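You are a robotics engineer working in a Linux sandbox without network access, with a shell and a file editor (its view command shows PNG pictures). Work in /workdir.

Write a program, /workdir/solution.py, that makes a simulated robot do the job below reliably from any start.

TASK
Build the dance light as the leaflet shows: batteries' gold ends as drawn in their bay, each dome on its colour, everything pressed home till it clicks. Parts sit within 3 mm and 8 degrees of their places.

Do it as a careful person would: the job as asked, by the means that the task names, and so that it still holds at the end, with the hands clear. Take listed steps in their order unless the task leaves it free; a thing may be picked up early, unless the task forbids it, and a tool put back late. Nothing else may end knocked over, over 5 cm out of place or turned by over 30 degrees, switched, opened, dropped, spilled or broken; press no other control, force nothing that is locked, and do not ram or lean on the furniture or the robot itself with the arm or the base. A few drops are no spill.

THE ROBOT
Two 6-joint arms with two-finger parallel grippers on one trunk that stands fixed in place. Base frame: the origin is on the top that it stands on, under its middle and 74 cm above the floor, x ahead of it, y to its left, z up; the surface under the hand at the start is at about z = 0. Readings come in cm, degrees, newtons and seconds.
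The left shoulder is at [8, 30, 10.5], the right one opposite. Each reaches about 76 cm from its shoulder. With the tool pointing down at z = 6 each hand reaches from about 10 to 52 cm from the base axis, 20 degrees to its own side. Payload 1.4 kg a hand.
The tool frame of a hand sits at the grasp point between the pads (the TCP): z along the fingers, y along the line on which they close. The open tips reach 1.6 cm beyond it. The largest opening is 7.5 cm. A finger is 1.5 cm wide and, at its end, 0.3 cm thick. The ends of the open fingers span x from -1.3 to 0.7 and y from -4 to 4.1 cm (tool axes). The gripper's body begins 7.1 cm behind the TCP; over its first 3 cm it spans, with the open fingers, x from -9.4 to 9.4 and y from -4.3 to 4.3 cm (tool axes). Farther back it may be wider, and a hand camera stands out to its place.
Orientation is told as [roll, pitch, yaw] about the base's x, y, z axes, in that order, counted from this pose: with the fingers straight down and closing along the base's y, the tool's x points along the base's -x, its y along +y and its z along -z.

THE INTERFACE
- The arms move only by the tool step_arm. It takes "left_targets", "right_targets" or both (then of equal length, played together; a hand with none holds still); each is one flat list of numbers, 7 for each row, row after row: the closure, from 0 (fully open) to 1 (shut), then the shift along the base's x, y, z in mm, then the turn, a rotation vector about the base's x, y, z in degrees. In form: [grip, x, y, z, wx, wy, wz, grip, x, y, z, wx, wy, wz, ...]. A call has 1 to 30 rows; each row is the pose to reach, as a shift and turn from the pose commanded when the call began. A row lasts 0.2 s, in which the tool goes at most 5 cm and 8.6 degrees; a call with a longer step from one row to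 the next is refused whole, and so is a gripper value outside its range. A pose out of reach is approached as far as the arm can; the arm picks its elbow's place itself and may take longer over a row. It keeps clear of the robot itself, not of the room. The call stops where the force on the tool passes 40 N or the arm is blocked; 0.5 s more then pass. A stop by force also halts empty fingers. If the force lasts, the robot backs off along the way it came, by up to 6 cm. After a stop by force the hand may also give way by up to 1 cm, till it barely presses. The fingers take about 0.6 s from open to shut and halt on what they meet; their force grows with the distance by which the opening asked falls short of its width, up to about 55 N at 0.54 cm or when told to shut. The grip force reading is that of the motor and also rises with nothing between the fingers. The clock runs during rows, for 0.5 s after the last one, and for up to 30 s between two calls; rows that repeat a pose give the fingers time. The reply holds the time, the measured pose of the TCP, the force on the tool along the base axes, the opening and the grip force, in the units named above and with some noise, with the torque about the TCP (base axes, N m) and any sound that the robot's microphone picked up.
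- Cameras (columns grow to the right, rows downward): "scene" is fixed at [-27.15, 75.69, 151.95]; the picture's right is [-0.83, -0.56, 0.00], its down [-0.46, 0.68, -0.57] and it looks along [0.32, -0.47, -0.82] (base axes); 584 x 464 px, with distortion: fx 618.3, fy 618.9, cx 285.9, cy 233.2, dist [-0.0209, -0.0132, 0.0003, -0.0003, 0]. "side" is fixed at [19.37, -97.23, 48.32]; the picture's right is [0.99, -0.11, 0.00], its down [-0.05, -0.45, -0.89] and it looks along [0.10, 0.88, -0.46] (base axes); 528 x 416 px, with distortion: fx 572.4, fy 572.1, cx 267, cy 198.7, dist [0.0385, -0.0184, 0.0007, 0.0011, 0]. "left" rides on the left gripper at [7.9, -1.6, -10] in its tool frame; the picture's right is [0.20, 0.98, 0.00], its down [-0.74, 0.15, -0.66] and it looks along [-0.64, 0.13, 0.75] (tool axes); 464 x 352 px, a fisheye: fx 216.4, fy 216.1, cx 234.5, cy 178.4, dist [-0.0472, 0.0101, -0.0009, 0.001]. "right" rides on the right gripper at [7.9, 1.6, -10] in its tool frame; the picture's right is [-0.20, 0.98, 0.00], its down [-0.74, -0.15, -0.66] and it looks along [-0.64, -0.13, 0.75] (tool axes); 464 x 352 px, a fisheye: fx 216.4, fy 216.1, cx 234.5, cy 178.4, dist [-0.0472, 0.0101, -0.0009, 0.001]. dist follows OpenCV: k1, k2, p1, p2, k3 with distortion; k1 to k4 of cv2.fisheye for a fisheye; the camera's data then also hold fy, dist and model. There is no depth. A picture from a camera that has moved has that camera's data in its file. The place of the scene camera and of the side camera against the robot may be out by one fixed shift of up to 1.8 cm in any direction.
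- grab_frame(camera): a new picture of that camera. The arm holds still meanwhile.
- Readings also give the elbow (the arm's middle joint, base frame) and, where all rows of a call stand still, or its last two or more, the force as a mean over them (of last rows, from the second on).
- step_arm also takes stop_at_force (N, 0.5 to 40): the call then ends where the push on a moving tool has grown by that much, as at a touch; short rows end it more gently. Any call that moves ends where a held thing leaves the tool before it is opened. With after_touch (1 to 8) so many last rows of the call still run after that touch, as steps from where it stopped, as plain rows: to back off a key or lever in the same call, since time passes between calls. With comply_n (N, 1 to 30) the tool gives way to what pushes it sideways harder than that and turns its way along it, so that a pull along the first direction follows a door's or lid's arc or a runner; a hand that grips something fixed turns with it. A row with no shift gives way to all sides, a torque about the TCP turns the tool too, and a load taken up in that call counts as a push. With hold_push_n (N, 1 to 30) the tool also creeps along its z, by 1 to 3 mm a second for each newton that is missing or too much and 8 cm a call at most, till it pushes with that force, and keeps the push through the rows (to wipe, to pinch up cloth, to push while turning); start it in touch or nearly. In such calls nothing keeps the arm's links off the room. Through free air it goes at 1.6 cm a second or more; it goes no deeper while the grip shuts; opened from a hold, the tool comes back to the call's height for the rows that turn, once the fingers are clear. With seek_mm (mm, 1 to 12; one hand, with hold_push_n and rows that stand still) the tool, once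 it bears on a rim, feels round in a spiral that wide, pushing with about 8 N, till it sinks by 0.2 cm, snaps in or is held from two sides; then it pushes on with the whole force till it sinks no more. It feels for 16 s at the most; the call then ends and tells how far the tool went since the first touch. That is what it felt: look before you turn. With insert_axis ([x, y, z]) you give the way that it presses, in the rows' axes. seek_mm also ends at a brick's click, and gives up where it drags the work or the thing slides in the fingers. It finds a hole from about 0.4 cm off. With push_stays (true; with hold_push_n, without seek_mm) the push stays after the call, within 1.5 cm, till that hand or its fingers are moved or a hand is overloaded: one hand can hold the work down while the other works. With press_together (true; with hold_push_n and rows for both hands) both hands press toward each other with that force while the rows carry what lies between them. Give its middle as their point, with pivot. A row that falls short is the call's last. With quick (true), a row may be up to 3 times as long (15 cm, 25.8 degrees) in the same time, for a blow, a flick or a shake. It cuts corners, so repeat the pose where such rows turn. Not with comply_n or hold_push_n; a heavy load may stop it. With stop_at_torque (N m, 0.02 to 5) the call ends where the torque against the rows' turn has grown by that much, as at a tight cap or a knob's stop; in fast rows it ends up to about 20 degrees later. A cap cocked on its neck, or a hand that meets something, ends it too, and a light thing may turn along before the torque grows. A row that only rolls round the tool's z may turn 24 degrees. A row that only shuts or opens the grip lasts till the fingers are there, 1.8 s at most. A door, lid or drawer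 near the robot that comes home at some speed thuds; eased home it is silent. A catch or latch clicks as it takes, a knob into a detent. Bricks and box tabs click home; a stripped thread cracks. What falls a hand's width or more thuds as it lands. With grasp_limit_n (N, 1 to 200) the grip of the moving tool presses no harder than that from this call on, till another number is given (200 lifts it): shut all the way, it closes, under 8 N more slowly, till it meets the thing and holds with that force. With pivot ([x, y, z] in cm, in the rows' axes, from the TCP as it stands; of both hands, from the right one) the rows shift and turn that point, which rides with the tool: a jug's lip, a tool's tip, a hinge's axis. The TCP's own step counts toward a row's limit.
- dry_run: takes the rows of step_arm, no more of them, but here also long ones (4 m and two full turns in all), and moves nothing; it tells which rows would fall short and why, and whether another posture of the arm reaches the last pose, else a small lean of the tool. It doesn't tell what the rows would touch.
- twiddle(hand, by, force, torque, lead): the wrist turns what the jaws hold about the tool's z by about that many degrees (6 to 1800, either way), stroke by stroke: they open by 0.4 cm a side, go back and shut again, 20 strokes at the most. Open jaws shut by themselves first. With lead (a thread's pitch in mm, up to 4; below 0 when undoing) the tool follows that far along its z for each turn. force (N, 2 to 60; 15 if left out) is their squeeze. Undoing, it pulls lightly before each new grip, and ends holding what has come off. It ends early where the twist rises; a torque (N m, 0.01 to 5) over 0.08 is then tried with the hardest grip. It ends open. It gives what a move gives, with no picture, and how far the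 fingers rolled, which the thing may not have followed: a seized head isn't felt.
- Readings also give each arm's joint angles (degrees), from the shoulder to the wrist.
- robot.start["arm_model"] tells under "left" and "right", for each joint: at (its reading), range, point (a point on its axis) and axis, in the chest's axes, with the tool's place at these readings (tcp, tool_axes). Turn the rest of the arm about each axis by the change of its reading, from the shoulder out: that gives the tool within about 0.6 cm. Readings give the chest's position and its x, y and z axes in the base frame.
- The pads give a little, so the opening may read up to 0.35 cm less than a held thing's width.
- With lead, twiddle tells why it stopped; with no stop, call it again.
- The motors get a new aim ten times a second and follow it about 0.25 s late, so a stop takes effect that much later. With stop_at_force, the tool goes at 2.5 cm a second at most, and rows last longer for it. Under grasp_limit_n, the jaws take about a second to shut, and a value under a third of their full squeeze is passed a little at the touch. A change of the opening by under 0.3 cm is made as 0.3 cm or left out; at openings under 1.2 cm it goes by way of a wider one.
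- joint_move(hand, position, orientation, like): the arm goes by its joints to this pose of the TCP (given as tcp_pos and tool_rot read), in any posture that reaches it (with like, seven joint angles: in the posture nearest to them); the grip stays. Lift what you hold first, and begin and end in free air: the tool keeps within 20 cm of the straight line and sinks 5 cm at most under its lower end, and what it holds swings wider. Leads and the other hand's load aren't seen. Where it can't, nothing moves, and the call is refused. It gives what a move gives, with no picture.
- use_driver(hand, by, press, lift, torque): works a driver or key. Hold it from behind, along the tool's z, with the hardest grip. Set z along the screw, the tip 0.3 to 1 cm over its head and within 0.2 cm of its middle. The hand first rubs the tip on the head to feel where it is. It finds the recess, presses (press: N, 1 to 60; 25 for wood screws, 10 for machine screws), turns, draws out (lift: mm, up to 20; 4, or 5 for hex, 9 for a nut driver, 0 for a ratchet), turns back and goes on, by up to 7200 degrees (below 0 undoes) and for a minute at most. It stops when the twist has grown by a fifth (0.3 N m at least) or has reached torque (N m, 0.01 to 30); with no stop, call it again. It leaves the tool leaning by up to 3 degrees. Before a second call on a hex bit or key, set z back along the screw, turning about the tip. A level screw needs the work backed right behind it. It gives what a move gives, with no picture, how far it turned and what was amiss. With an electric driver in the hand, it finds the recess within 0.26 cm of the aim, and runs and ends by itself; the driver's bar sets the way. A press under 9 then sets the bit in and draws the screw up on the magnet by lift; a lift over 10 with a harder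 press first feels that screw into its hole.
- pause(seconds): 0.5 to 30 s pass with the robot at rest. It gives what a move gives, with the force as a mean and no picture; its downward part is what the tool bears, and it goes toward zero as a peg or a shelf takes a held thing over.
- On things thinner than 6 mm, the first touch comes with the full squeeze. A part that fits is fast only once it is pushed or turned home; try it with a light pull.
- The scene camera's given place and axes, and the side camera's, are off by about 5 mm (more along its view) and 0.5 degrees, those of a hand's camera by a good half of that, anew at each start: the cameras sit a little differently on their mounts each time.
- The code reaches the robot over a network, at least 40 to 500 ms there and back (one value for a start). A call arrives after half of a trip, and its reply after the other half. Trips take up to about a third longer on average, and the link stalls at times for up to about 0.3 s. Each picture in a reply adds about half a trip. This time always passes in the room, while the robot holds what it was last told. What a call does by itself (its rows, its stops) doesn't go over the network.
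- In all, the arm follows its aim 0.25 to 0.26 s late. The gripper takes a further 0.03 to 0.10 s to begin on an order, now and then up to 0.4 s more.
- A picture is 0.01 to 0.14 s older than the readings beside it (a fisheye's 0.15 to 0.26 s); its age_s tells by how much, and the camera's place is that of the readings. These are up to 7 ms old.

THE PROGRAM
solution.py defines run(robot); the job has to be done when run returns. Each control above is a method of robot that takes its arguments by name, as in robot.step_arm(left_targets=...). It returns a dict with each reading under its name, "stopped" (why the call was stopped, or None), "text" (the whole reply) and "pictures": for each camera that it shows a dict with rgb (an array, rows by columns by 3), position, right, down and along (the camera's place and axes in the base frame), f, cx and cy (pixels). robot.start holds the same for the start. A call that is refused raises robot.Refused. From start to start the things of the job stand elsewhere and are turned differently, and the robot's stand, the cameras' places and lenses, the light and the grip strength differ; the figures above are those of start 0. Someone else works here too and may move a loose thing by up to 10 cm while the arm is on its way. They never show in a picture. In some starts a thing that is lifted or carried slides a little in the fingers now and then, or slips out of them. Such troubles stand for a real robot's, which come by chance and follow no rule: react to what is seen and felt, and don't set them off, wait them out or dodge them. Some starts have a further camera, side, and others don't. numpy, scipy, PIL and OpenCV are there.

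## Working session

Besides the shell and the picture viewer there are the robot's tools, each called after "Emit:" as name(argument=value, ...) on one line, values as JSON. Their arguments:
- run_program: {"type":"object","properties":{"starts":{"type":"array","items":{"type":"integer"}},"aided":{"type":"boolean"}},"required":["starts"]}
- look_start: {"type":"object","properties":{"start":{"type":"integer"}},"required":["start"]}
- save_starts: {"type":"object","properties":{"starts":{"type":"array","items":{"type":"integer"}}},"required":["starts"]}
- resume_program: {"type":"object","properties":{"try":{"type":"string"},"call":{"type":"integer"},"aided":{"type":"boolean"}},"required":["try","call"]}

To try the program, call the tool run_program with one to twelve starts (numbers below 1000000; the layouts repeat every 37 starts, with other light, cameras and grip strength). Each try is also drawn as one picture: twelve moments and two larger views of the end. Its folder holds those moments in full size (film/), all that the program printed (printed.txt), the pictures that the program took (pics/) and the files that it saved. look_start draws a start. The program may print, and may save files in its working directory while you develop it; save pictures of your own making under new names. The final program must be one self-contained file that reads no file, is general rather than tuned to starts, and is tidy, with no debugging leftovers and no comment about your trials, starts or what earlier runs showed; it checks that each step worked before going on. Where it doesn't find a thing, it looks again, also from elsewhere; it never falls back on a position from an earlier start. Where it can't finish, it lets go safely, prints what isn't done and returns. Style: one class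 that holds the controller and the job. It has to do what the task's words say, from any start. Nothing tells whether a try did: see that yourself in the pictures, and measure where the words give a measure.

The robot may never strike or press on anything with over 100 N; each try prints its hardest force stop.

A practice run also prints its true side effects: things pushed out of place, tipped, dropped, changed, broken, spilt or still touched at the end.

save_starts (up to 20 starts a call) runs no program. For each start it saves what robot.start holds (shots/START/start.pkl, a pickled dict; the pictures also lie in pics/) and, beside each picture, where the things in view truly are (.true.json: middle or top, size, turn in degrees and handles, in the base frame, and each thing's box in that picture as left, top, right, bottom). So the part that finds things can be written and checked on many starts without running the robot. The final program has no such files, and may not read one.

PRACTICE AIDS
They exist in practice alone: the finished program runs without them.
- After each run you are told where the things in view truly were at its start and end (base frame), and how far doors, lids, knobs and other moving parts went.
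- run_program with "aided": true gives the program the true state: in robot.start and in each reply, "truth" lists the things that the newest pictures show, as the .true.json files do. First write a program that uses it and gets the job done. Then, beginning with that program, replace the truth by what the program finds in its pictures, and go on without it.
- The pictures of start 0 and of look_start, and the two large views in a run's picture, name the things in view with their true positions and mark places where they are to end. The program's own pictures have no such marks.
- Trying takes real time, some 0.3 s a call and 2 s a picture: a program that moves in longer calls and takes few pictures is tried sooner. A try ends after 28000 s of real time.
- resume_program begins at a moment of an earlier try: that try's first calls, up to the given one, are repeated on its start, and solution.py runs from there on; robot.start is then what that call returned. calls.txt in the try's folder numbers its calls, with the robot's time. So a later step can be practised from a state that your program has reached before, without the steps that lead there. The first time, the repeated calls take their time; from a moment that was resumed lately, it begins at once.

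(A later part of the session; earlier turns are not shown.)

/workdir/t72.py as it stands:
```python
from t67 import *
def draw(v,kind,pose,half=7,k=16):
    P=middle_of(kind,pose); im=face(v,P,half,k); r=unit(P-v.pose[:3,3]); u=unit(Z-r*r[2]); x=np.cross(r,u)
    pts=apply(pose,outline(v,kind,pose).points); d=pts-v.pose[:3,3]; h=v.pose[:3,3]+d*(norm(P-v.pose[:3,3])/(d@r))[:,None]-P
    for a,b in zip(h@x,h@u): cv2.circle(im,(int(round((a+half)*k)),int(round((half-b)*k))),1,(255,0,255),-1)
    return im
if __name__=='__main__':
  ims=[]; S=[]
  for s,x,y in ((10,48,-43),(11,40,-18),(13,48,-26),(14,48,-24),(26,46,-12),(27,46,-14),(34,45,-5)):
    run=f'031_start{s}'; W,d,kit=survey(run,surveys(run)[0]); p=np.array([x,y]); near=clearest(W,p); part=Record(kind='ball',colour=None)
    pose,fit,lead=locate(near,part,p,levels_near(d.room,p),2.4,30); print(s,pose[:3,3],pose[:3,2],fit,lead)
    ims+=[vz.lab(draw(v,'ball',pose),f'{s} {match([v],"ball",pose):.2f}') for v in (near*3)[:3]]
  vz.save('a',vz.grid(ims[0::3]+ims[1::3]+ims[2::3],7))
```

```bash
cd /workdir && cat src/n_handle.py
```

```text
    # ---- handling a part

    def inspect(self, arm, part):
        """Looks closely at a loose part, from as many sides as it takes to be sure how it lies."""
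        middle, views = middle_of(part.kind, part.pose), []
        reach = 22 if part.kind in ('ball', 'cover') else 16
        choices = np.vstack([self.viewpoints(arm, middle, reach + more, 48, 2000, 1.5) for more in (0, 5, 11)])
        sights = (self.tool(arm, choices) @ arm.seat)[:, :3, 3] - middle
        cost, apart, fit = 2 * angle_between(sights, Z) + 10 * norm(sights), np.full(len(choices), 45.0), -1
        for _ in range(min(5, len(choices))):
            best = (cost + np.abs(choices - arm.q).max(1) - 7 * np.minimum(apart, 35 + 5 * len(views))).argmin()
            apart = np.minimum(apart, angle_between(sights, sights[best]))
            views += self.tour(arm, [choices[best]])
            if len(views) >= 2 + (part.kind in ('knob', 'ball', 'spindle')):
                pose, fit, lead = locate_closely(views, part, levels_near(self.room, middle))
                self.note('inspect', len(views), middle_of(part.kind, pose) - middle, pose[:3, 2], fit, lead)
                if fit > KINDS[part.kind].least + 0.2 and lead > 0.1 or fit < KINDS[part.kind].least - 0.15 or len(views) > 3:
                    break
        if fit < KINDS[part.kind].least:
            self.mistakes.append(part)
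            self.parts = [other for other in self.parts if other is not part]
            raise Setback('the %s is not where it was seen' % part.kind)
        part.pose = pose

    def resight(self, views, part, pose, axes, spread, sways=(0,)):
        """Where a part is, and how well it fits there, going by pictures that are all taken from about one side."""
        poses = axes @ turn(1, np.array(sways)) @ invert(axes) @ pose
        rough = scan(views, part, poses, 0.6, 0.08, middle_of(part.kind, pose) - views[-1].pose[:3, 3], 0.15)[0]
        pose = refine(views, part.kind, rough, rough @ invert(pose) @ axes, spread, (0.15, 0.1, 0.1))
        return pose, match(views, part.kind, pose)

    def pick(self, part, plan):
        arm, middle = plan.arm, middle_of(part.kind, part.pose)
        self.set_grip(arm, plan.grip.opening)
        self.travel(arm, self.postures(arm, shift(0, 0, HOVER) @ plan.take))
        view = mask_hand(self.look(arm), arm.width + 0.2, 0)
        pose, fit = self.resight([view], part, part.pose, shift(middle), [0.15, 0.15, 0.1, 0.5, 0.5, 1.5])
        self.note('hover', middle_of(part.kind, pose) - middle, fit, looks_right([view], part, pose))
        if fit + looks_right([view], part, pose) < -0.05:
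            raise Setback('the %s is no longer under the hand' % part.kind)
        take = plan.take
        if fit > 0.35 + 0.1 * (part.kind == 'ball'):
            take, part.pose = pose @ invert(part.pose) @ take, pose
        self.glide(arm, shift(0, 0, 0.7) @ take)
        self.glide(arm, take, 0.25)
        self.settle(arm, take, FINGER_TIP * Z, [0.13, 0.13, 0.16], 3)
        self.set_grip(arm, 0, grasp_limit_n=GRIP_FORCE if plan.grip.firm else NIP_FORCE)
        grasp = invert(self.tool(arm)) @ part.pose
        pinch = apply(grasp, plan.height * Z)
        arm.held, part.grip, part.pinch, part.grasp = part, plan.grip, pinch * [1, 0, 1], shift(0, -pinch[1], 0) @ grasp
        self.note('shut', arm.width, pinch)
        if not self.is_held(arm):
            self.let_go(arm)
            raise Setback('the fingers missed the %s' % part.kind)

    def lift(self, arm):
        self.glide(arm, shift(0, 0, 1) @ self.tool(arm), 0.4)
        self.glide(arm, shift(0, 0, HOVER - 0.5) @ self.tool(arm))

    def is_held(self, arm):
        grip = arm.held.grip
        return grip.play[0] < arm.width - grip.width < grip.play[1]

    def see_held(self, arm, views, sways=(0,)):
        """Learns from pictures how the part sits in the fingers."""
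        part, tool = arm.held, self.tool(arm)
        if not self.is_held(arm):
            raise Setback('the %s has slipped' % part.kind)
        views = [mask_hand(view, arm.width + 0.3, 0) for view in views]
        for view in views:
            view.pose, view.plain = tool @ invert(view.tool) @ view.pose, False
        before = tool @ part.grasp
        pose, fit = self.resight(views, part, before, tool @ shift(part.pinch), [0.1, 0.1, 0.1, 0.7, 1.5, 0.7], sways)
        part.grasp = invert(tool) @ pose
        self.note('held', apply(pose, KINDS[part.kind].nose * Z) - apply(before, KINDS[part.kind].nose * Z),
                  angle_between(pose[:3, 2], before[:3, 2]), fit, arm.width)

    def see_ball(self, arm, goal):
        """Learns how the ball hangs over the spindle, with the other hand's camera looking on from the side."""
        other, spindle = self.other(arm), self.like(Record(kind='spindle', colour=None))[0]
        if is_parked(other):
            target = goal[:3, 3] - 2 * Z
            choices = np.vstack([self.viewpoints(other, target, reach, 88, 5000) for reach in (20, 24, 28, 33)])
            sights = (self.tool(other, choices) @ other.seat)[:, :3, 3] - target
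            cost = 2 * np.abs(angle_between(sights, Z) - 78) - 90 * np.abs(unit(sights) @ self.tool(arm)[:3, 1]) + 2 * norm(sights)
            view = next((view for q in choices[np.argsort(cost)[:4]] for view in self.tour(other, [q])), None)
            if view is None:
                return
        else:
            view = self.look(other)
        place = goal @ invert(arm.held.seat) @ spindle.seat
        seen, fit = self.resight([view], spindle, place, place, [0.1, 0.1, 0.1, 0.05, 0.05, 0.05])
        self.note('spindle', (seen - place)[:3, 3], fit, view.pose[:3, 3] - goal[:3, 3], self.tool(arm)[:3, 1])
        if fit > 0.3:
            view.pose = place @ invert(seen) @ view.pose
        view.field, view.tool = view.free, self.tool(arm)
        self.see_held(arm, [self.look(arm), view], np.arange(-26, 27, 2))

    def holding_at(self, arm, goal, like):
        """The tool's pose, near another, that puts the held part at a goal."""
        part = arm.held
        return nearest_twin(part.kind, goal, like @ part.grasp) @ invert(part.grasp)

    def bring_over(self, arm, leave):
        """Holds the part over its seat and looks at both; gives the seat's pose and the tool's pose there."""
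        part, checked = arm.held, False
        for _ in range(4):
            goal = self.kit @ part.seat
            above = shift(0, 0, KINDS[part.kind].clear + 1.5) @ self.holding_at(arm, goal, leave)
            aside = shift(2.5 * unit(self.kit[:3, :3] @ (HUB - part.seat[:3, 3] + 0.1 * X) * [1, 1, 0]) + 1.5 * Z) @ above
            q = self.postures(arm, np.array([aside, shift(0, 0, 1.5) @ above, above]))
            q = q[joint_margin(q) > 0]
            if not len(q):
                raise NoWay('the place of the %s is out of reach' % part.kind)
            self.travel(arm, q[np.minimum(self.gap(arm, q), 1.0).argmax()])
            self.forget_kit(0.05, 0.15)
            views = [self.look(arm)]
            kit = self.sight_kit(arm, views[0])
            if kit is None and not checked:
                self.find_base(arm)
                checked = True
            elif norm((self.kit @ part.seat - goal)[:3, 3]) < 1:
                self.glide(arm, above)
                views.append(self.look(arm))
                kit = next(kit for kit in (self.sight_kit(arm, views[1]), kit, self.kit) if kit is not None)
                self.see_held(arm, views)
                goal = kit @ part.seat
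                if part.kind == 'ball':
                    self.see_ball(arm, goal)
                tool = self.holding_at(arm, goal, leave)
                if joint_margin(self.postures(arm, tool)) > -1:
                    return goal, tool
            (leave,), (score,) = self.options(arm, part, self.kit @ part.seat, invert(part.grasp)[None], part.grip, True)
            if not score > -3:
                break
        raise Setback('the %s cannot be brought over its place in this grasp' % part.kind)

    def press_home(self, arm, point, forces):
        """Presses the held part down where it is, harder and harder till it clicks, and eases off again."""
        tool = self.tool(arm)
        for force in forces:
            if not self.clicked:
                self.press(arm, tool, point, force)
                self.note('press', force, (self.tool(arm) - tool)[:3, 3], arm.force, self.clicked, self.reply['stopped'])
        self.press(arm, shift(0, 0, -0.1) @ tool, point, 0)

    def peck(self, arm, goal, tool):
        """Feels for the hole, always where it most likely is, and presses there; True once the part sits in it."""
        part, kind = arm.held, KINDS[arm.held.kind]
        nose, mouth = apply(part.grasp, kind.nose * Z), apply(goal, kind.nose * Z)
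        swings = part.kind == 'ball'  # it is held so far from its nose that a touch may turn it in the fingers
        steps = np.arange(-0.72, 0.73, 0.04)
        holes = np.stack(combinations(steps, steps, steps[::2]), 1).reshape(len(steps) ** 2, -1, 3)
        sight = unit(apply(tool, arm.seat[:3, 3]) - mouth)
        doubt = ((0.08 + 0.012 * norm(nose - part.pinch)) ** 2 * np.eye(3) + 0.17 ** 2 * np.outer(sight, sight)
                 + 0.08 ** 2 * np.outer(Z, Z))
        # How likely it is that the hole is at each place and depth, and that this grasp can make the part click, or cannot.
        belief = np.multiply.outer([0.9, 0.1], (1 + (holes @ np.linalg.inv(doubt) * holes).sum(-1) / 4) ** -3.5)
        places, depths = holes[:, 0] * [1, 1, 0], holes[0, :, 2]
        nearness = np.exp(-(norm(places[:, None] - places) / kind.catch) ** 2 / 2)
        bias, presses, self.clicked = np.zeros(3), 0, False

        def miss():
            return apply(self.tool(arm), nose) - mouth

        def likely(height):
            return (1 + (height / 0.1) ** 2 / 3) ** -2
        self.glide(arm, shift(0, 0, kind.clear + 0.4) @ tool, 0.4)
        for count in range(14):
            sought = belief[int(belief[1].sum() > 0.7 * belief.sum())]
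            aim = places[(nearness @ sought.sum(1)).argmax()] + Z * np.average(depths, weights=sought.sum(0))
            if count:
                self.glide(arm, shift(miss() * [1, 1, 0] + (aim[2] + kind.rim + 0.35) * Z) @ tool, 0.3)
                if swings:
                    self.see_ball(arm, goal)
                    nose, tool = apply(part.grasp, kind.nose * Z), self.holding_at(arm, goal, tool)
            seated = shift(aim - bias) @ tool
            hover = shift(0, 0, kind.rim + (0.3 if count else 0.45)) @ seated
            self.glide(arm, hover, 0.3)
            self.settle(arm, hover, nose, [0.08, 0.08, 0.27], 2)
            way = self.line(arm, shift(0, 0, kind.rim - 0.2) @ seated)
            for height in (kind.rim / 2, 0) if swings else (0,):
                self.press(arm, shift(0, 0, height) @ seated, mouth, 2, way)
                touch, way = miss(), ()
                if touch[2] > aim[2] + height + 0.3:
                    break
            bias += 0.5 * (touch - aim) * [1, 1, 0]
            inside = 0.9 * np.exp(-(norm(places - touch * [1, 1, 0]) / (1.2 * kind.catch)) ** 3)[:, None]
            sunk = belief * inside * likely(touch[2] - depths - 0.08)
            stuck = belief * (1 - inside) * (likely(touch[2] - depths - kind.rim + 0.08) + 0.003)
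            chance = sunk[0].sum() / (sunk + stuck).sum()
            self.note('peck', aim, touch, arm.force[2], chance, sunk[1].sum() / (sunk + stuck).sum())
            if not self.clicked and (touch[2] < -0.9 or not self.is_held(arm)):
                break
            if chance > 0.12 or self.clicked:
                self.press_home(arm, mouth, (18, 25) if chance > 0.4 else (18,))
                sunk[0] *= 0.03 if chance > 0.4 else 0.2
                presses += 1
            if self.clicked:
                return True
            if swings and touch[2] < aim[2] + 0.4:
                self.see_ball(arm, goal)
                if norm((self.place_of(part) - goal)[:3, 3]) < 0.55:
                    return True
            elif sunk.sum() > 0.9 * (sunk + stuck).sum():
                return True
            belief = (sunk + stuck) / (sunk + stuck).sum()
            if presses > 3:
                break
        self.glide(arm, shift(miss() * [1, 1, 0] + (kind.clear + 1.5) * Z) @ tool, 0.5)
        return False

    def hook(self, arm, goal, tool):
        """Sets the cover into its close recess with one corner first, then presses; True once it has clicked."""
        inset, height, tilt, yaw = HOOKING.T
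        self.clicked = False
        for count, (x, y) in enumerate(2 * [(1, 1), (-1, -1), (1, -1), (-1, 1)]):
            corner, steep = goal @ shift(PLATE * [x, y, 0]), 1 + 0.3 * (count > 3)
            tools = (corner @ shift(-x * inset, -y * inset, height) @ turn(0, -2.7 * y * steep * tilt)
                     @ turn(1, 4.8 * x * steep * tilt) @ turn(2, yaw) @ invert(corner) @ tool)
            q = self.postures(arm, tools[1:])
            if not joint_margin(q).min() > -1 or not self.is_held(arm):
                continue
            self.glide(arm, tools[0], 0.3)
            self.settle(arm, tools[0], apply(invert(tool), corner[:3, 3]), [0.1, 0.1, 0.25], 2)
            load = np.minimum(np.arange(len(q)) / 3, 1)[:, None] * wind_up(arm.side, q[0], goal[:3, 3], 4)
            self.send(arm, self.lead(arm, q) + load)
            self.note('hook', count, untwist(invert(goal) @ self.tool(arm) @ invert(tool) @ goal), arm.force)
            self.press_home(arm, goal[:3, 3], (18, 25))
            if self.clicked:
                return True
            self.glide(arm, shift(0, 0, 1.2) @ self.tool(arm), 0.4)
        return False

    def regrasp(self, arm):
        """Lets go of a part that sits in its hole and takes it again in the grasp that is best for pressing."""
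        part = arm.held
        self.let_go(arm)
        homes = self.ends(part, self.kit @ part.seat, self.arms, True)
        plan = self.carry(part, homes, homes)
        part.pose, plan.take = shift(0, 0, 0.3) @ self.kit @ part.seat, shift(0, 0, 0.3) @ plan.take
        self.note('regrasp', plan.arm.name, plan.take[:3, 2], plan.score)
        self.pick(part, plan)
        return plan

    def insert(self, part, plan):
        feel = self.hook if part.kind == 'cover' else self.peck
        for _ in range(3):
            if feel(plan.arm, *self.bring_over(plan.arm, plan.leave)) and not self.clicked:
                plan = self.regrasp(plan.arm)
                self.press_home(plan.arm, part.pose[:3, 3], (18, 26))
                if not self.clicked:
                    self.lift(plan.arm)
            if self.clicked:
                part.built = True
                return self.let_go(plan.arm)
        raise Setback('the %s did not click home' % part.kind)

    def lay_down(self, arm, rest, leave):
        part = arm.held
        tool, middle = self.holding_at(arm, rest, leave), middle_of(part.kind, rest)
        self.travel(arm, self.postures(arm, shift(0, 0, HOVER) @ tool))
        self.glide(arm, shift(0, 0, 0.5) @ tool)
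        self.press(arm, tool, middle, 2)
        self.press(arm, self.tool(arm), middle, 0)
        part.pose = shift((self.tool(arm) - tool)[:3, 3] * [1, 1, 0]) @ rest
        self.let_go(arm)

    def put_aside(self, arm):
        """Lays down what the hand holds, where it can well be taken again."""
        part = arm.held
        rests = [rest for _, rest in self.rests(part, self.ends(part, self.kit @ part.seat, self.arms, True))[:300]]
        as_held = shift(0, 0, -(skin(part.kind, 8) @ (self.tool(arm) @ part.grasp)[2, :3]).min())
        as_held[:3, :3] = (self.tool(arm) @ part.grasp)[:3, :3]
        for count, rest in enumerate(2 * (rests + list(shift(self.free_spots(part)) @ as_held))):
            (leave,), (score,) = self.options(arm, part, rest, invert(part.grasp)[None], part.grip)
            if score > 2 - count / 50:
                return self.lay_down(arm, rest, leave)
        raise Setback('there is no place for the %s' % part.kind)

    def let_go(self, arm):
        self.set_grip(arm, arm.held.grip.width + RELEASE_GAP)
        arm.held = None
        self.lift(arm)

    def build_in(self, part):
        """Brings a loose part home, by way of a better place on the table if need be."""
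        for _ in range(4):
            arm, pose = self.plan(part, self.arms).arm, part.pose
            self.inspect(arm, part)
            plan = self.plan(part, self.arms if angle_between(pose[:3, 2], part.pose[:3, 2]) > 40 else [arm])
            if plan.arm is not arm:
                continue
            if not np.isfinite(plan.score):
                raise Setback('there is no way to take the %s' % part.kind)
            self.note('plan', plan.arm.name, plan.rest is None or plan.rest[:3, 3], plan.score, plan.grip.width, plan.take[:3, 2], plan.leave[:3, 2],
                      self.postures(plan.arm, plan.leave))
            try:
                self.pick(part, plan)
                self.lift(plan.arm)
                if plan.rest is None:
                    return self.insert(part, plan)
                self.lay_down(plan.arm, plan.rest, plan.leave)
            except Setback:
                self.failures += [plan.take, plan.leave]
                raise
        raise Setback('the %s could not be brought into a good grasp' % part.kind)
```

```bash
cd /workdir && cat src/d_partvision.py src/e_room.py
```

```text
# ---------------------------------------------------------------- seeing the parts

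TINTS = np.array([[0.58, 1.0, 0.6], [0.58, -1.0, 0.6], [0.58, 0, -1.2]], np.float32)


def looks(view):
    """For each thing that a pixel may show, the pixels that look like it."""
    if not hasattr(view, 'looks'):
        rgb = balanced(view) + 1
        grey = (view.free > 0) & (np.ptp(rgb, axis=2) < 0.15 * rgb.max(2)) & (rgb.max(2) > 60)
        cast = np.median(rgb[grey], 0) if grey.any() else np.full(3, 100)
        rgb /= cast * np.clip(1, *np.array([0.9, 1.4]) * rgb[view.free > 0].mean() / cast.mean())
        hue, saturation, value = np.moveaxis(cv2.cvtColor(rgb, cv2.COLOR_RGB2HSV), -1, 0)
        around = cv2.morphologyEx(value, cv2.MORPH_OPEN, np.ones((25, 25), np.uint8))
        contrast = np.abs(value - cv2.GaussianBlur(value, (0, 0), 2)) / (value + 0.3)

        def tinted(low, high, least, most):
            return (hue > low) & (hue < high) & (saturation > least) & (saturation < most)
        masks = dict(colour_masks(view, 0.38), mat=tinted(150, 198, 0.16, 0.55), tub=tinted(198, 230, 0.16, 0.55),
                     wood=tinted(15, 55, 0.22, 0.6) & (value > 0.8), gold=tinted(25, 58, 0.45, 1),
                     table=(saturation < 0.1) & (value > 0.5), paper=(saturation < 0.2) & (value > 1.15),
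                     grey=saturation < 0.2, white=(saturation < 0.33) & (value > np.clip(1.3 * around, 0.9, 1.15)),
                     pale=np.clip(2.5 * (value - np.maximum(around, 0.75) - 0.15), 0, 1) * (saturation < 0.33),
                     glitter=np.clip(20 * contrast - 0.3, 0, 1) * (saturation < 0.5))
        view.looks = {name: np.uint8(mask * 255.0) for name, mask in masks.items()}
    return view.looks


def look_at(view, name, pixels):
    """From 0 to 1: how much the pixels have the named look."""
    return sample(looks(view)[name], pixels) * np.float32(1 / 255)


def edge_field(view):
    """For each pixel the doubled direction of its edge, as a vector that grows to length one with the contrast."""
    if not hasattr(view, 'edges'):
        tints = cv2.GaussianBlur(view.rgb.astype(np.float32), (0, 0), 1.0) @ TINTS
        across, down = cv2.Sobel(tints, -1, 1, 0, ksize=1), cv2.Sobel(tints, -1, 0, 1, ksize=1)
        xx, yy, xy = (across * across).sum(2), (down * down).sum(2), (across * down).sum(2)
        view.grain = np.percentile((xx + yy)[view.free > 0], 35)
        field = np.dstack([xx - yy, 2 * xy]) / (xx + yy + 5 * view.grain + 30)[..., None]
        view.edges = np.round(field * 10000).astype(np.int16)
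    return view.edges


def edge_match(view, pixels, normals):
    """From -1 to 1: how well the picture's edges run along an outline."""
    field = sample(edge_field(view), pixels) / 10000
    x, y = normals[..., 0], normals[..., 1]
    return field[..., 0] * (x * x - y * y) + field[..., 1] * 2 * x * y


def outline(view, kind, pose, spacing=0.16):
    """A part's outline in a picture: points in the part's axes, their pixels, and the outward normals there."""
    eye = frame(view.pose[:3, 3], pose[:3, 3] - view.pose[:3, 3])
    to_eye = invert(eye) @ pose
    hulls = []
    for piece in pieces(kind):
        local = apply(to_eye, piece)
        flat = (local[:, :2] / local[:, 2:] * to_eye[2, 3]).astype(np.float32)
        order = cv2.convexHull(flat, returnPoints=False)[:, 0]
        order = np.r_[order, order[0]]
        hulls.append((piece[order], flat[order]))
    points, tangents, counts, lens = [], [], [], apply(invert(pose), view.pose[:3, 3])
    for index, (corners, flat) in enumerate(hulls):
        run = np.r_[0, np.cumsum(norm(np.diff(flat, axis=0)) + 1e-6)]
        marks = np.linspace(0, run[-1], int(np.clip(run[-1] / spacing, 8, 70 if kind == 'ball' else 110)), endpoint=False) + 0.03
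        side = np.minimum(np.searchsorted(run, marks) - 1, len(run) - 2)
        share = ((marks - run[side]) / np.diff(run)[side])[:, None]
        spots, keep = flat[side] + share * np.diff(flat, axis=0)[side], np.ones(len(marks), bool)
        for other, (_, rim) in enumerate(hulls[:3] if kind == 'ball' else hulls):
            if kind == 'ball' and index > 2:  # the flat ends of its stub and its socket show against the ball too
                keep &= lens[2] / corners[0, 2] > 1.8
            elif other != index and kind != 'cover':
                along = unit(np.diff(rim, axis=0))
                away = spots[:, None] - rim[:-1]
                keep &= (away[..., 0] * along[:, 1] - away[..., 1] * along[:, 0]).max(1) > 0.06
        step = np.diff(corners, axis=0)[side]
        counts.append(len(marks))
        points.append((corners[side] + share * step)[keep])
        tangents.append(unit(step)[keep])
    bright = (np.arange(sum(map(len, points))) < len(points[0])) & (kind == 'bulb')
    points, tangents = np.vstack(points), np.vstack(tangents)
    if kind == 'bulb' and lens[2] < 0:  # its underside is dark metal, so the white ends at the near rim
        mirror = np.eye(3) - 2 * np.outer(*[unit(lens * [1, 1, 0])] * 2)
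        under = bright & (points[:, 2] < 1e-6)
        points[under], tangents[under] = points[under] @ mirror, tangents[under] @ mirror
    pixels = project(view, apply(pose, points))
    normals = unit(project(view, apply(pose, points + 0.01 * tangents)) - pixels)[:, ::-1] * [1, -1]
    seen = is_free(view, pixels)
    bright &= view.plain and eye[2, 2] < -0.5
    return Record(points=points[seen], pixels=pixels[seen], normals=normals[seen], bright=bright[seen],
                  share=seen.mean(), length=counts[0] * seen.mean())


def matches(views, kind, pose, shifts):
    """How well a part explains the edges in the pictures, at each of some small shifts from a pose."""
    total, weight = np.zeros(len(shifts)), 0.05
    for view in views:
        rim = outline(view, kind, pose)
        if len(rim.points):
            middle = middle_of(kind, pose)
            pixels = rim.pixels + (project(view, middle + shifts) - project(view, middle))[:, None]
            fit = edge_match(view, pixels, rim.normals)
            if rim.bright.any():
                inner, outer = (sample(view.rgb, pixels + k * rim.normals)[..., 0] + 15.0 for k in (-1.3, 1.3))
                fit = np.where(rim.bright, np.minimum(fit, np.tanh(4 * np.log(inner / outer))), fit)
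            total += rim.share * (fit - 0.3).sum(1) / rim.length
            weight += rim.share
    return 0.3 * weight / (weight + 0.1) + total / weight


def match(views, kind, pose):
    return matches(views, kind, pose, np.zeros((1, 3)))[0]


def scan(views, part, poses, reach, step, normal=Z, caution=0.04):
    """The poses, each shifted across the normal by up to reach to where it fits best; the best first."""
    steps = step * np.arange(-(reach // step), reach // step + 1)
    shifts = apply(frame(np.zeros(3), normal), np.stack(combinations(steps, steps, [0]), 1))
    found = []
    for pose in poses:
        fit = matches(views, part.kind, pose, shifts) - caution * norm(shifts) / reach
        pose = shift(shifts[fit.argmax()]) @ pose
        found.append((fit.max() + looks_right(views, part, pose), pose))
    return [pose for _, pose in sorted(found, key=lambda item: -item[0])]


def colour_steps(view, rim, reach):
    """Where across an outline the colour changes most, and by how much against the picture's grain."""
    steps = np.arange(-reach - 1, reach + 1.01, 0.25)
    line = rim.pixels[:, None] + steps[:, None] * rim.normals[:, None]
    sideways = rim.normals[:, None, ::-1] * [1, -1]
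    profile = sum(sample(view.rgb, line + k * sideways).astype(np.float32) for k in (-1, 0, 1)) @ TINTS / 3
    change = gaussian_filter1d(profile, 3, axis=1, order=1, mode='nearest')
    change = 8 * norm(change) * ~(rim.bright[:, None] & (change[..., 0] > 0))
    edge_field(view)
    change /= np.sqrt(view.grain + 6)
    favour = np.log(change + 0.1) - 0.35 * (steps / reach) ** 2
    peaks = (change[:, 4:-4] >= change[:, 3:-5]) & (change[:, 4:-4] >= change[:, 5:-3])
    peak = np.where(peaks, favour[:, 4:-4], -9).argmax(1) + 4
    before, top, after = (change[np.arange(len(peak)), peak + k] for k in (-1, 0, 1))
    offsets = steps[peak] + 0.25 * np.clip((before - after) / (2 * (before - 2 * top + after) - 1e-9), -1, 1)
    return offsets, top * peaks.any(1)


def refine(views, kind, pose, axes, spread, reaches=(0.3, 0.15, 0.1)):
    """Fits a part's outline to the pictures. It may shift and turn along the given axes by about the given spread."""
    change, rest = np.zeros(6), invert(axes) @ pose
    for search in reaches:
        pose = axes @ twist(change) @ rest
        nudged = np.array([axes @ twist(change + 1e-3 * e) @ rest for e in np.eye(6)])
        normal, right = np.diag(1 / np.square(spread)), -change / np.square(spread)
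        for view in views:
            rim = outline(view, kind, pose)
            if len(rim.points) < 6:
                continue
            reach = max(1.5, round(2 * search * view.focal[0] / norm(pose[:3, 3] - view.pose[:3, 3])) / 2)
            offsets, strength = colour_steps(view, rim, reach)
            slope = 1e3 * ((project(view, apply(nudged, rim.points)) - rim.pixels) * rim.normals).sum(-1).T
            slope = np.c_[slope, np.ones(len(slope))]
            weight = np.clip(strength / 3 - 0.6, 0, 1) / np.where((kind == 'ball') & (norm(rim.points) < 4), 1.1, 0.6) ** 2
            leeway = np.r_[0.07, 0.07, 0.07, 0.3, 0.3, 0.3, 0.3]
            step = np.zeros(7)
            for _ in range(3):
                trust = weight / (1 + ((offsets - slope @ step) / (0.3 * reach)) ** 2)
                mine, pull = slope.T @ (slope * trust[:, None]), slope.T @ (trust * offsets)
                step = np.linalg.solve(mine + np.diag(1 / np.r_[0.3, 0.3, 0.3, 10, 10, 10, 0.3] ** 2), pull)
            soften = np.linalg.inv(np.eye(7) + mine * leeway ** 2)
            normal, right = normal + (soften @ mine)[:6, :6], right + (soften @ pull)[:6]
        change = change + np.linalg.solve(normal, right)
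    return axes @ twist(change) @ rest


def swatch(views, pose, radius, height):
    """The mean colour of a band round a part."""
    total, weight = np.full(3, 1e-3), 1e-5
    for view in views:
        eye = apply(invert(pose), view.pose[:3, 3])
        angle = np.radians(heading(eye) + np.array([-30, 0, 30]))
        pixels = project(view, apply(pose, np.c_[radius * np.cos(angle), radius * np.sin(angle), np.full(3, height)]))
        shares = is_free(view, pixels) * (1.01 - unit(eye)[2] ** 2)
        total, weight = total + shares @ sample(view.rgb, pixels), weight + shares.sum()
    return total / weight


def warmth(colour):
    return ((colour[0] + colour[1]) / 2 - colour[2]) / (colour.max() + 10)


def hole_below(views, pose):
    """Above zero if the lower end of the knob shows a dark hole and the upper end none."""
    total = 0
    for view in views:
        facing = unit(view.pose[:3, 3] - pose[:3, 3]) @ pose[:3, 2]
        face = np.vstack([circle(radius, 1.8 * (facing > 0), 8) for radius in (0.15, 0.7)])
        pixels = project(view, apply(pose, face))
        if is_free(view, pixels).all():
            middle, rim = sample(view.rgb, pixels).reshape(2, -1).mean(1) + 10
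            total -= facing * (0.88 - middle / rim)
    return total


def looks_right(views, part, pose):
    """A mark, about zero if all is well, for how the part's colours and its two ends suit the pose."""
    wrong, count = 0, 1e-3
    for view in views:
        across = KINDS[part.kind].width * unit(np.cross(pose[:3, 2], view.pose[:3, 3] - pose[:3, 3]))
        for look, height in KINDS[part.kind].coat:
            pixels = project(view, apply(pose, height * Z) + np.outer([-0.25, 0, 0.25], across))
            free = is_free(view, pixels)
            wrong, count = wrong + free @ (1 - look_at(view, look or part.colour, pixels)), count + free.sum()
    mark = -0.6 * wrong / count
    if part.kind == 'bulb':
        mark += 0.15 * np.tanh(12 * (warmth(swatch(views, pose, 0.6, 1.5)) - warmth(swatch(views, pose, 0.7, 0.5))))
    if part.kind == 'knob':
        mark += 0.15 * np.tanh(5 * hole_below(views, pose) - 10 * max(abs(warmth(swatch(views, pose, 1.0, 0.9))) - 0.06, 0))
    return mark


def merit_of(views, part, pose):
    return match(views, part.kind, pose) + looks_right(views, part, pose)


def locate(views, part, place, levels, reach, step, tips=(0,)):
    """Finds how a part rests on one of the levels near a place.

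    Gives the pose, how well it fits, and by how much that is better than with the part turned quite otherwise.
    """
    kind, rivals = part.kind, []
    poses = (shift(*place[:2], levels)[:, None] @ resting_poses(kind, step, tips)).reshape(-1, 4, 4)
    for pose in scan(views, part, poses, reach, max(0.12, reach / 12)):
        if len(rivals) < 4 and all(angle_between(pose[:3, 2], other[:3, 2]) + 60 * abs(pose[2, 3] - other[2, 3]) > 40
                                   for other in rivals):
            rivals.append(pose)
    poses = [refine(views, kind, pose, shift(middle_of(kind, pose)), [0.2, 0.2, 0.1, 0.5, 0.5, 10], (0.2, 0.15, 0.1))
             for pose in rivals]
    merits = np.array([merit_of(views, part, pose) for pose in poses])
    pose = poses[merits.argmax()]
    others = angle_between(np.array(poses)[:, :3, 2], pose[:3, 2]) > 50
    return pose, merits.max(), merits.max() - merits[others].max(initial=0)


def locate_closely(views, part, levels):
    """As locate, near where the part is thought to be; it may also lean on something."""
    kind, place = part.kind, middle_of(part.kind, part.pose)
    pose, fit, lead = locate(views, part, place, levels, 1.2, 15)
    if fit < 0.7 and kind in ('bulb', 'dome', 'battery', 'ball'):
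        tips = np.arange(-90, 31, 15) if kind == 'ball' else (-24, 24)
        pose, fit, lead = max((pose, fit, lead), locate(views, part, place, levels, 1.2, 20, tips),
                              key=lambda found: found[1] - 0.06 * (found[0] is not pose))
    leaning = refine(views, kind, pose, shift(middle_of(kind, pose)), [0.3, 0.3, 0.3, 12, 12, 12], (0.3, 0.2, 0.15, 0.1))
    gain = merit_of(views, part, leaning) - fit
    return (leaning, fit + gain, lead) if gain > 0.06 else (pose, fit, lead)
# ---------------------------------------------------------------- seeing the room

CELL = 0.25
CELLS = np.stack(np.meshgrid(np.arange(0, 84, CELL), np.arange(-72, 72, CELL), indexing='ij'), -1)
MAT_SIZE = np.array([29.4, 21.0])
LEAFLET_SIZE, LEAFLET_LEAN = (42, 30), 27
TUB_SIZE, HEAP, WOOD_HEIGHT = np.array([30, 21, 9]), (10, 6.5, 6), 0.8


def clarity(view, points, pixels=None):
    """How well a picture shows points on the table: best from near and above."""
    away = view.pose[:3, 3] - points
    return (30 * np.maximum(away[..., 2], 0) / norm(away) ** 2) ** 3 * is_free(view, project(view, points) if pixels is None else pixels)


def clearest(views, place):
    """The two or three pictures that show a place best."""
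    marks = np.array([clarity(view, np.r_[place, 1] + circle(1.5, 0, 4)).min() for view in views])
    return [views[k] for rank, k in enumerate(np.argsort(-marks)[:3]) if marks[k] >= (0, 0.03, 0.2)[rank] * marks.max()]


def overhead(views, height, *names, backdrop=None):
    """Maps of a level plane: how well each cell is seen, and how much it has of each of the named looks.

    With a backdrop, only what is seen against its cells counts.
    """
    points = np.dstack([CELLS, np.broadcast_to(height, CELLS.shape[:2])]).astype(np.float32)
    seen, maps = 1e-3, [0] * len(names)
    for view in views:
        pixels, eye = project(view, points), view.pose[:3, 3]
        weight = np.float32(clarity(view, points, pixels))
        if backdrop is not None:
            weight *= at_cells(backdrop, points + (points - eye) * points[..., 2:] / (eye[2] - points[..., 2:]))
        seen = seen + weight
        maps = [total + weight * look_at(view, name, pixels) for total, name in zip(maps, names)]
    return [seen] + [total / seen for total in maps]


def mean_over(chart, size):
    """The mean of a map over a rectangle round each cell."""
    cells = 2 * np.round(np.array(size) / CELL / 2).astype(int) + 1
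    return cv2.blur(np.float32(chart), (int(cells[1]), int(cells[0])), borderType=cv2.BORDER_CONSTANT)


def peaks(chart, apart, least, most):
    """The places of a map's highest peaks."""
    chart, found = chart.copy(), []
    while len(found) < most and chart.max() > least:
        found.append(CELLS[np.unravel_index(chart.argmax(), chart.shape)])
        chart[norm(CELLS - found[-1]) < apart] = 0
    return found


def at_cells(chart, places):
    return sample(np.float32(chart), ((places[..., :2] - CELLS[0, 0]) / CELL)[..., ::-1])


def patches(mask, least):
    """The upright rectangles (middle, half size) round a map's patches that cover at least so much."""
    stats = cv2.connectedComponentsWithStats(np.uint8(mask))[2][1:]
    return [(CELLS[0, 0] + CELL * (np.array([top, left]) + np.array([rows - 1, columns - 1]) / 2),
             CELL * np.array([rows, columns]) / 2) for left, top, columns, rows, area in stats if area * CELL ** 2 > least]


def room_round(solids, height):
    """How far each cell of a level plane is from the solids."""
    points = np.dstack([CELLS, np.broadcast_to(height, CELLS.shape[:2])])
    return np.min([distance(solid, points) for solid in solids], 0)


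def ground(room, places):
    """The height of the table, or of a mat, at the places."""
    return MAT * np.any([(np.abs(places[..., :2] - mat) < MAT_SIZE / 2).all(-1) for mat in room.mats], 0)


def map_room(views):
    """The mats, the leaflet, the tub and the wall, and which cells are open table."""
    mat = overhead(views, MAT, 'mat')[1]
    room = Record(mats=peaks(mean_over(mat, MAT_SIZE), MAT_SIZE[0], 0.4, 2))
    if len(room.mats) < 2:
        return None
    room.solids = [box(shift(*middle, MAT / 2), (*MAT_SIZE / 2, MAT / 2)) for middle in room.mats]

    seen, paper, table = overhead(views, 0, 'paper', 'table')
    strip = mean_over(paper, (1.5, LEAFLET_SIZE[0]))
    behind_mats = np.abs(CELLS[..., 0] - room.mats[0][0] - MAT_SIZE[0] / 2) < MAT_SIZE[0] / 2
    foot = peaks((np.roll(strip, -3, 0) - np.roll(strip, 4, 0)) * behind_mats, 1, 0.25, 1)
    if not foot:
        return None
    x, y, yaw = combinations(np.arange(-1.5, 1.6, CELL), np.arange(-6, 6.1, 0.5), np.arange(-10, 11))
    feet = shift(foot[0][0] + x, foot[0][1] + y, 0) @ turn(2, yaw)
    inside = np.stack(combinations((0.4, 0.9), np.linspace(-0.49, 0.49, 40) * LEAFLET_SIZE[0], [0]), 1)
    foot = feet[(at_cells(paper, apply(feet, inside)) - at_cells(paper, apply(feet, inside - 1.3 * X))).sum(1).argmax()]
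    behind = (CELLS - foot[:2, 3]) @ foot[:2, 0]
    paper = overhead(views, np.clip(behind / np.tan(np.radians(LEAFLET_LEAN)), 0, 20), 'paper')[1]
    feet = foot @ shift(0, np.arange(-10, 10.1, CELL), 0)
    margins = np.stack(combinations(np.arange(0.5, 6, 0.5), (-1, 1), [0]), 1)
    inner, outer = (at_cells(paper, apply(feet, margins * [1, LEAFLET_SIZE[0] / 2 + out, 1])) for out in (-0.6, 0.6))
    foot = feet[((inner - outer).mean(1) + at_cells(paper, apply(feet, inside)).mean(1)).argmax()]
    tall = [box(foot @ turn(1, LEAFLET_LEAN) @ shift(10, 0, LEAFLET_SIZE[1] / 2),
                (10.2, LEAFLET_SIZE[0] / 2 + 0.5, LEAFLET_SIZE[1] / 2 + 0.5))]

    tub = np.minimum(*(overhead(views, height, 'tub')[1] for height in (0, TUB_SIZE[2])))
    inner, rim, outer = (mean_over(tub, TUB_SIZE[:2] + more) * np.prod(TUB_SIZE[:2] + more) for more in (-4, 0, 4))
    for middle in peaks(rim - 0.7 * inner - 1.5 * (outer - rim), 1, 25, 1):
        tall += [box(shift(*middle, TUB_SIZE[2] / 2), TUB_SIZE / 2 + 0.9, 1.5), box(shift(*middle, TUB_SIZE[2]), HEAP)]

    beside = np.abs(np.abs(CELLS[0, :, 1] - foot[1, 3]) - LEAFLET_SIZE[0] / 2 - 18) < 10
    rows = np.average(table[:, beside], 1, seen[:, beside]) > 0.4
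    wall = foot[0, 3] + np.clip(CELLS[rows, 0, 0].max(initial=0) - foot[0, 3], 15, 21)  # the leaflet leans toward it
    tall.append(box(shift(wall + 10, 0, 30), (10, 90, 30)))

    bare = cv2.morphologyEx(np.uint8(table + mat > 0.5), cv2.MORPH_CLOSE, np.ones((41, 41), np.uint8)) > 0
    room.open = bare & (room_round(tall + ROBOT_FEET, 0.1) > 0.3) & (CELLS[..., 0] > 5)
    room.solids += tall
    return room


def find_wood(views, room, parts):
    """The wooden rings, rails and holders on the mats."""
    wood = (overhead(views, MAT + 0.6, 'wood')[1] > 0.4) & (mean_over(ground(room, CELLS), (1.5, 1.5)) > 0.99 * MAT)
    for part in parts:
        if part.kind in ('battery', 'dome', 'ball'):
            wood &= norm(CELLS - part.pose[:2, 3]) > 0.5 + np.abs(skin(part.kind, 8) @ part.pose[:2, :3].T).max()
    return [box(shift(*middle, MAT + WOOD_HEIGHT / 2), (*half, WOOD_HEIGHT / 2), half.min())
            for middle, half in patches(wood, 0.4)]


def cover_chart(edges):
    """How much like the outline of the cover a map's edges are round each cell."""
    points = np.stack(combinations(*[np.arange(-28, 29) * CELL] * 2, [0]), 1)
    best = 0
    for yaw in range(0, 180, 6):
        away = distance(box(turn(2, yaw), PLATE * [1, 1, 100]), points).reshape(57, 57)
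        rim, inner = np.abs(away) < 0.3, (away < -0.6) & (away > -1.6)
        best = np.maximum(best, cv2.filter2D(np.float32(edges), -1, np.float32(rim / rim.sum() - inner / inner.sum())))
    return best


def levels_near(room, place):
    """The heights of what a part near a place may rest on."""
    return np.unique(ground(room, place[:2] + circle(2, 0, 8)[:, :2]))


def find_parts(views, room, where):
    """The parts that rest on the given cells, the plainest first."""
    level = ground(room, CELLS)
    *colours, gold, pale, wood, mat, table, edges = overhead(
        views, level + 1.2, *HUES, 'gold', 'pale', 'wood', 'mat', 'table', 'glitter', backdrop=room.open)[1:]
    flat = overhead(views, level + 0.3, 'glitter', backdrop=room.open)[1]
    glitter = mean_over(overhead(views, level + 4.2, 'glitter')[1], (5, 5)) * (room_round(room.solids[2:], 3.75) > 3)
    odd = mean_over(0.5 * edges + 0.5 * np.where(level > 0, 1 - mat, 1 - table) - wood, (1.5, 1.5))
    odd *= (mean_over(room.open, (6, 6)) > 0.99) * (1 - 3 * np.abs(mean_over(level, (3, 3)) - level))
    # What to look for: kinds, colour, a map of where they may be, its least peak, how many peaks, and how far off.
    searches = [(['dome'], colour, mean_over(chart, (2, 2)), 0.35, 3, 1.0) for colour, chart in zip(HUES, colours)]
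    searches += [(['battery'], None, mean_over(gold, (1.5, 1.5)), 0.25, 6, 2.2),
                 (['ball'], None, glitter, 0.3, 3, 2.4),
                 (['cover'], None, cover_chart(flat), 0.06, 5, 1.0),
                 (['bulb', 'knob'], None, mean_over(pale, (1, 1)), 0.3, 14, 0.8),
                 (['spindle'], None, odd, 0.3, 6, 1.2)]
    parts, space = [], np.where(where & room.open, 9.0, 0.0)
    for kinds, colour, chart, least, most, reach in searches:
        margin = 0.3 if 'bulb' in kinds else 0.9
        for place in peaks(chart * (space > margin), 1.3 * max(reach, KINDS[kinds[0]].width), least, most):
            if at_cells(space, place) > margin:
                near = clearest(views, place)
                guesses = [Record(kind=kind, colour=colour, seat=None, built=False) for kind in kinds]
                for part in guesses:
                    part.pose, part.fit, _ = locate(near, part, place, levels_near(room, place), reach, 30)
                part = max(guesses, key=lambda part: part.fit - 0.14 * (part.kind == 'knob'))
                DEBUG.append((kinds, colour, place, at_cells(chart, place).round(2), [round(float(f.fit), 2) for f in guesses], middle_of(part.kind, part.pose), part.pose[:3, 2]))
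                part.fit -= 0.12 * (part.kind == 'spindle' and part.pose[2, 2] < 0.5)
                if part.fit > KINDS[part.kind].least:
                    parts.append(part)
                    space = np.minimum(space, room_round(part_solids(part.kind, part.pose), middle_of(part.kind, part.pose)[2]))
    return sorted(parts, key=lambda part: -part.fit)
DEBUG = []


def gold_side(view, kit, seat):
    """Above zero if the battery drawn on the bay's floor at a seat has its gold end toward the base's y."""
    total = 0
    for sign in (1, -1):
        points = apply(kit, np.stack(combinations(BAY[0] + np.array([-0.5, 0, 0.5]), seat + sign * np.array([0.9, 1.3, 1.7]),
                                                  [BAY[2]]), 1))
        pixels = project(view, points)
        colours = sample(view.rgb, pixels)[is_free(view, pixels) & ~hidden(view, points, kit_solids(kit))]
        if len(colours) < 6:
            return 0
        total += sign * warmth(colours.mean(0))
    return total
```

```bash
cd /workdir && cat t73.py t67.py t57.py ed.py
```

```text
from t72 import *
def globe_marks(view, centres):
    """How well a globe at each of the centres suits a picture."""
    ring = apply(frame(np.zeros(3), centres[0] - view.pose[:3, 3]), circle(1, 0, 60))
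    inner, rim, outer = (project(view, centres[:, None] + radius * ring) for radius in (3.3, 3.97, 4.6))
    marks = edge_match(view, rim, unit(outer - inner)) + 0.5 * (look_at(view, 'glitter', inner) - look_at(view, 'glitter', outer))
    return (marks * is_free(view, rim)).mean(1)

def stub_marks(view, centre, ways):
    """How well a stub that points each of the ways from the globe's centre suits a picture."""
    eye = unit(view.pose[:3, 3] - centre)
    height, side = combinations((4.3, 4.7, 5.1, 5.5), (-0.95, -0.45, 0, 0.45, 0.95))
    offsets = height[:, None] * ways[:, None] + side[:, None] * unit(np.cross(ways, eye))[:, None]
    pixels = project(view, centre + offsets)
    normals = unit(pixels[:, -1:] - pixels[:, -5:-4])
    clear = norm(np.cross(unit(centre + offsets - view.pose[:3, 3]), centre - view.pose[:3, 3])) > 4.1
    weight = np.where(clear, 1, 0.3 * (offsets @ eye > 0)) * is_free(view, pixels) * np.where(abs(side) > 0.9, 1, 0.5)
    return (weight * (edge_match(view, pixels, normals) - 0.2)).mean(1) * norm(np.cross(ways, eye))

def locate_ball(views, place, levels, reach):
    steps = np.arange(-1, 1.01, 0.1)
    centres = np.stack(combinations(place[0] + reach * steps, place[1] + reach * steps, np.unique(levels[:, None] + [3.78, 4.53])), 1)
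    marks = sum(globe_marks(view, centres) for view in views)
    centre, fit = centres[marks.argmax()], marks.max() / len(views)
    count = np.arange(4500)
    ways = (turn(2, 137.508 * count) @ turn(1, np.degrees(np.arccos(1 - 1.52 * count / len(count)))))[:, :3, 2]
    marks, aligned = 0, []
    for view in views:
        nudges = apply(frame(np.zeros(3), centre - view.pose[:3, 3]), np.stack(combinations(steps, steps, [0]), 1))
        nudge = nudges[(globe_marks(view, centre + nudges) - 0.1 * norm(nudges) ** 2).argmax()]
        marks = marks + stub_marks(view, centre + nudge, ways)
    way = ways[marks.argmax()]
    return frame(centre, way), fit, marks.max() - marks[angle_between(ways, way) > 25].max(), marks.max()
if __name__=='__main__':
  ims=[]; S=[]
  for s,x,y in ((10,48,-43),(11,40,-18),(13,48,-26),(14,48,-24),(26,46,-12),(27,46,-14),(34,45,-5),(3,44,-9)):
    run=f'031_start{s}'; W,d,kit=survey(run,surveys(run)[0]); p=np.array([x,y]); near=clearest(W,p); part=Record(kind='ball',colour=None)
    t=time.time(); pose,fit,lead,mk=locate_ball(near,p,levels_near(d.room,p),2.4); print(s,pose[:3,3],pose[:3,2],np.array([fit,lead,mk,time.time()-t]))
    ims+=[vz.lab(draw(v,'ball',pose,k=14),f'{s} {match([v],"ball",pose):.2f}') for v in (near*3)[:3]]
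  vz.save('a',vz.grid(ims[0::3]+ims[1::3]+ims[2::3],8))
"""all first surveys: room + parts vs truth"""
from t57 import *
import json,re
def truth(s):
    T={}
    for f in glob.glob(f'shots/{s%37}/pics/*.true.json'):
        for t in json.load(open(f))['things']: T[(t['name'],tuple(np.round(t['centre'],1)))]=t
    return list(T.values())
def kind_of(n): return 'base' if 'base' in n else 'cover' if 'cover' in n else 'battery' if 'battery' in n else 'bulb' if 'bulb' in n else 'dome' if 'dome' in n else 'knob' if 'wheel' in n else 'ball' if 'ball' in n else n
def check(run,k=0,pic=False):
    s=int(run.split('start')[1]); n=surveys(run)[k]; W,d,kit=survey(run,n); DEBUG.clear()
    t=time.process_time(); room=map_room(W) or d.room; F=find_parts(W,room,room_round([box(kit,KIT_SIZE)],1)>0)
    got=[]
    for p in F:
        if sum((g.kind,g.colour)==(p.kind,p.colour) for g in got)<WANTED.get(p.kind,1): got.append(p)
    miss=[k for k in('battery','cover','bulb','dome','knob','spindle','ball') if sum(g.kind==k for g in got)<{'dome':6}.get(k,WANTED.get(k,1))]
    T=truth(s); wrong=[]
    for t_ in T:
        kd=kind_of(t_['name'])
        if kd in KINDS and not any(g.kind==kd and norm(middle_of(kd,g.pose)[:2]-t_['centre'][:2])<2.6 for g in got): wrong.append((t_['name'],np.round(t_['centre'],1).tolist(),round(t_['tilt'])))
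    leaf=room.solids[2].pose@shift(-10,0,-15); 
    print(run[4:],len(W),'%.0fs'%(time.process_time()-t),'leaf',leaf[:2,3]-room.mats[0]*[1,0]-[0,np.mean(room.mats,0)[1]],'%.0f'%heading(leaf[:3,1]),'tub',room.solids[3].pose[:2,3]-np.mean(room.mats,0),'MISS',miss,wrong,
          ' '.join(f'{g.kind}:{g.fit:.2f}@{g.pose[0,3]:.0f},{g.pose[1,3]:.0f}' for g in got if g.kind in('ball','spindle','knob') or g.fit<.6),flush=True)
    return W,d,room,got,kit
if __name__=='__main__':
    for r in sorted(sum([glob.glob('runs/'+g) for g in sys.argv[1:]],[]),key=lambda r:int(r.split('start')[1])): check(r[5:])
"""surveys offline"""
from dev import *
from t50 import lines,nums
import glob,sys,vz
from t41 import mosaic
_V={}
def allviews(run):
    if run not in _V: _V.clear(); _V[run]=views(run+'/../'+run) if False else [Record(**d) for d in stream(f'/workdir/runs/{run}/views.pkl')]
    return _V[run]
def snapat(run,n,after=False):
    path='/workdir/runs/'+run; S=sorted(int(f.split('snap')[1][:-4]) for f in glob.glob(path+'/snap*.pkl'))
    m=([s for s in S if s>=n] or S[-1:])[0] if after else ([s for s in S if s<=n] or S[:1])[-1]
    d=DanceLight.__new__(DanceLight); vars(d).update(pickle.load(open(f'{path}/snap{m}.pkl','rb'))); return d
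def surveys(run): return [n for n,w,l in lines('/workdir/runs/'+run) if w=='stock']
def survey(run,n):
    L=lines('/workdir/runs/'+run); V=allviews(run); d=snapat(run,n)
    if n==surveys(run)[0]: W=[v for v in V if v.call<=n][16:]
    else:
        a=max(m for m,w,l in L if m<n and w!='kit'); W=[v for v in V if a<v.call<=n and not v.held]
    kit=kit_pose(W[-1].state[34:]); W=[Record(**{**vars(v),'free':v.free.copy()}) for v in W]
    for v in W: blank_out(v, apply(kit, KIT_SIZE * np.stack(combinations((-1, 0, 1), (-1, 0, 1), (0, 1)), 1)), 1)
    return W,d,kit
def cell(p): return int((p[1]+72)/CELL),int(p[0]/CELL)
if __name__=='__main__':
    ims=[]
    for a in sys.argv[1:]:
        r,k=a.split(':'); run='031_start'+r; n=surveys(run)[int(k)]; W,d,kit=survey(run,n); DEBUG.clear()
        t=time.time(); F=find_parts(W,d.room,room_round([box(kit,KIT_SIZE)],1)>0); print(a,n,len(W),round(time.time()-t,1))
        for e in DEBUG:
            if e[0][0] in('ball','battery') : print('  ',e[0],e[2],e[3],e[4],e[5],e[6])
        im=mosaic(W,1.5); im[~d.room.open]=im[~d.room.open]*[1,.7,.7]; im=vz.up(im,2)
        for p in F: cv2.circle(im,tuple(2*x for x in cell(middle_of(p.kind,p.pose))),int(4*KINDS[p.kind].width)+8,(255,0,255),1)
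        ims.append(vz.lab(vz.fl(im[:560,130:1100]),a))
    vz.save('a',vz.grid(ims,2))
def sub(f,a,b,n=1):
    f='/workdir/src/'+f if not f.startswith('/') else f
    s=open(f).read(); assert s.count(a)>=1,(f,a); assert n==0 or s.count(a)==1,('multiple',f,a); s=s.replace(a,b); open(f,'w').write(s)
```

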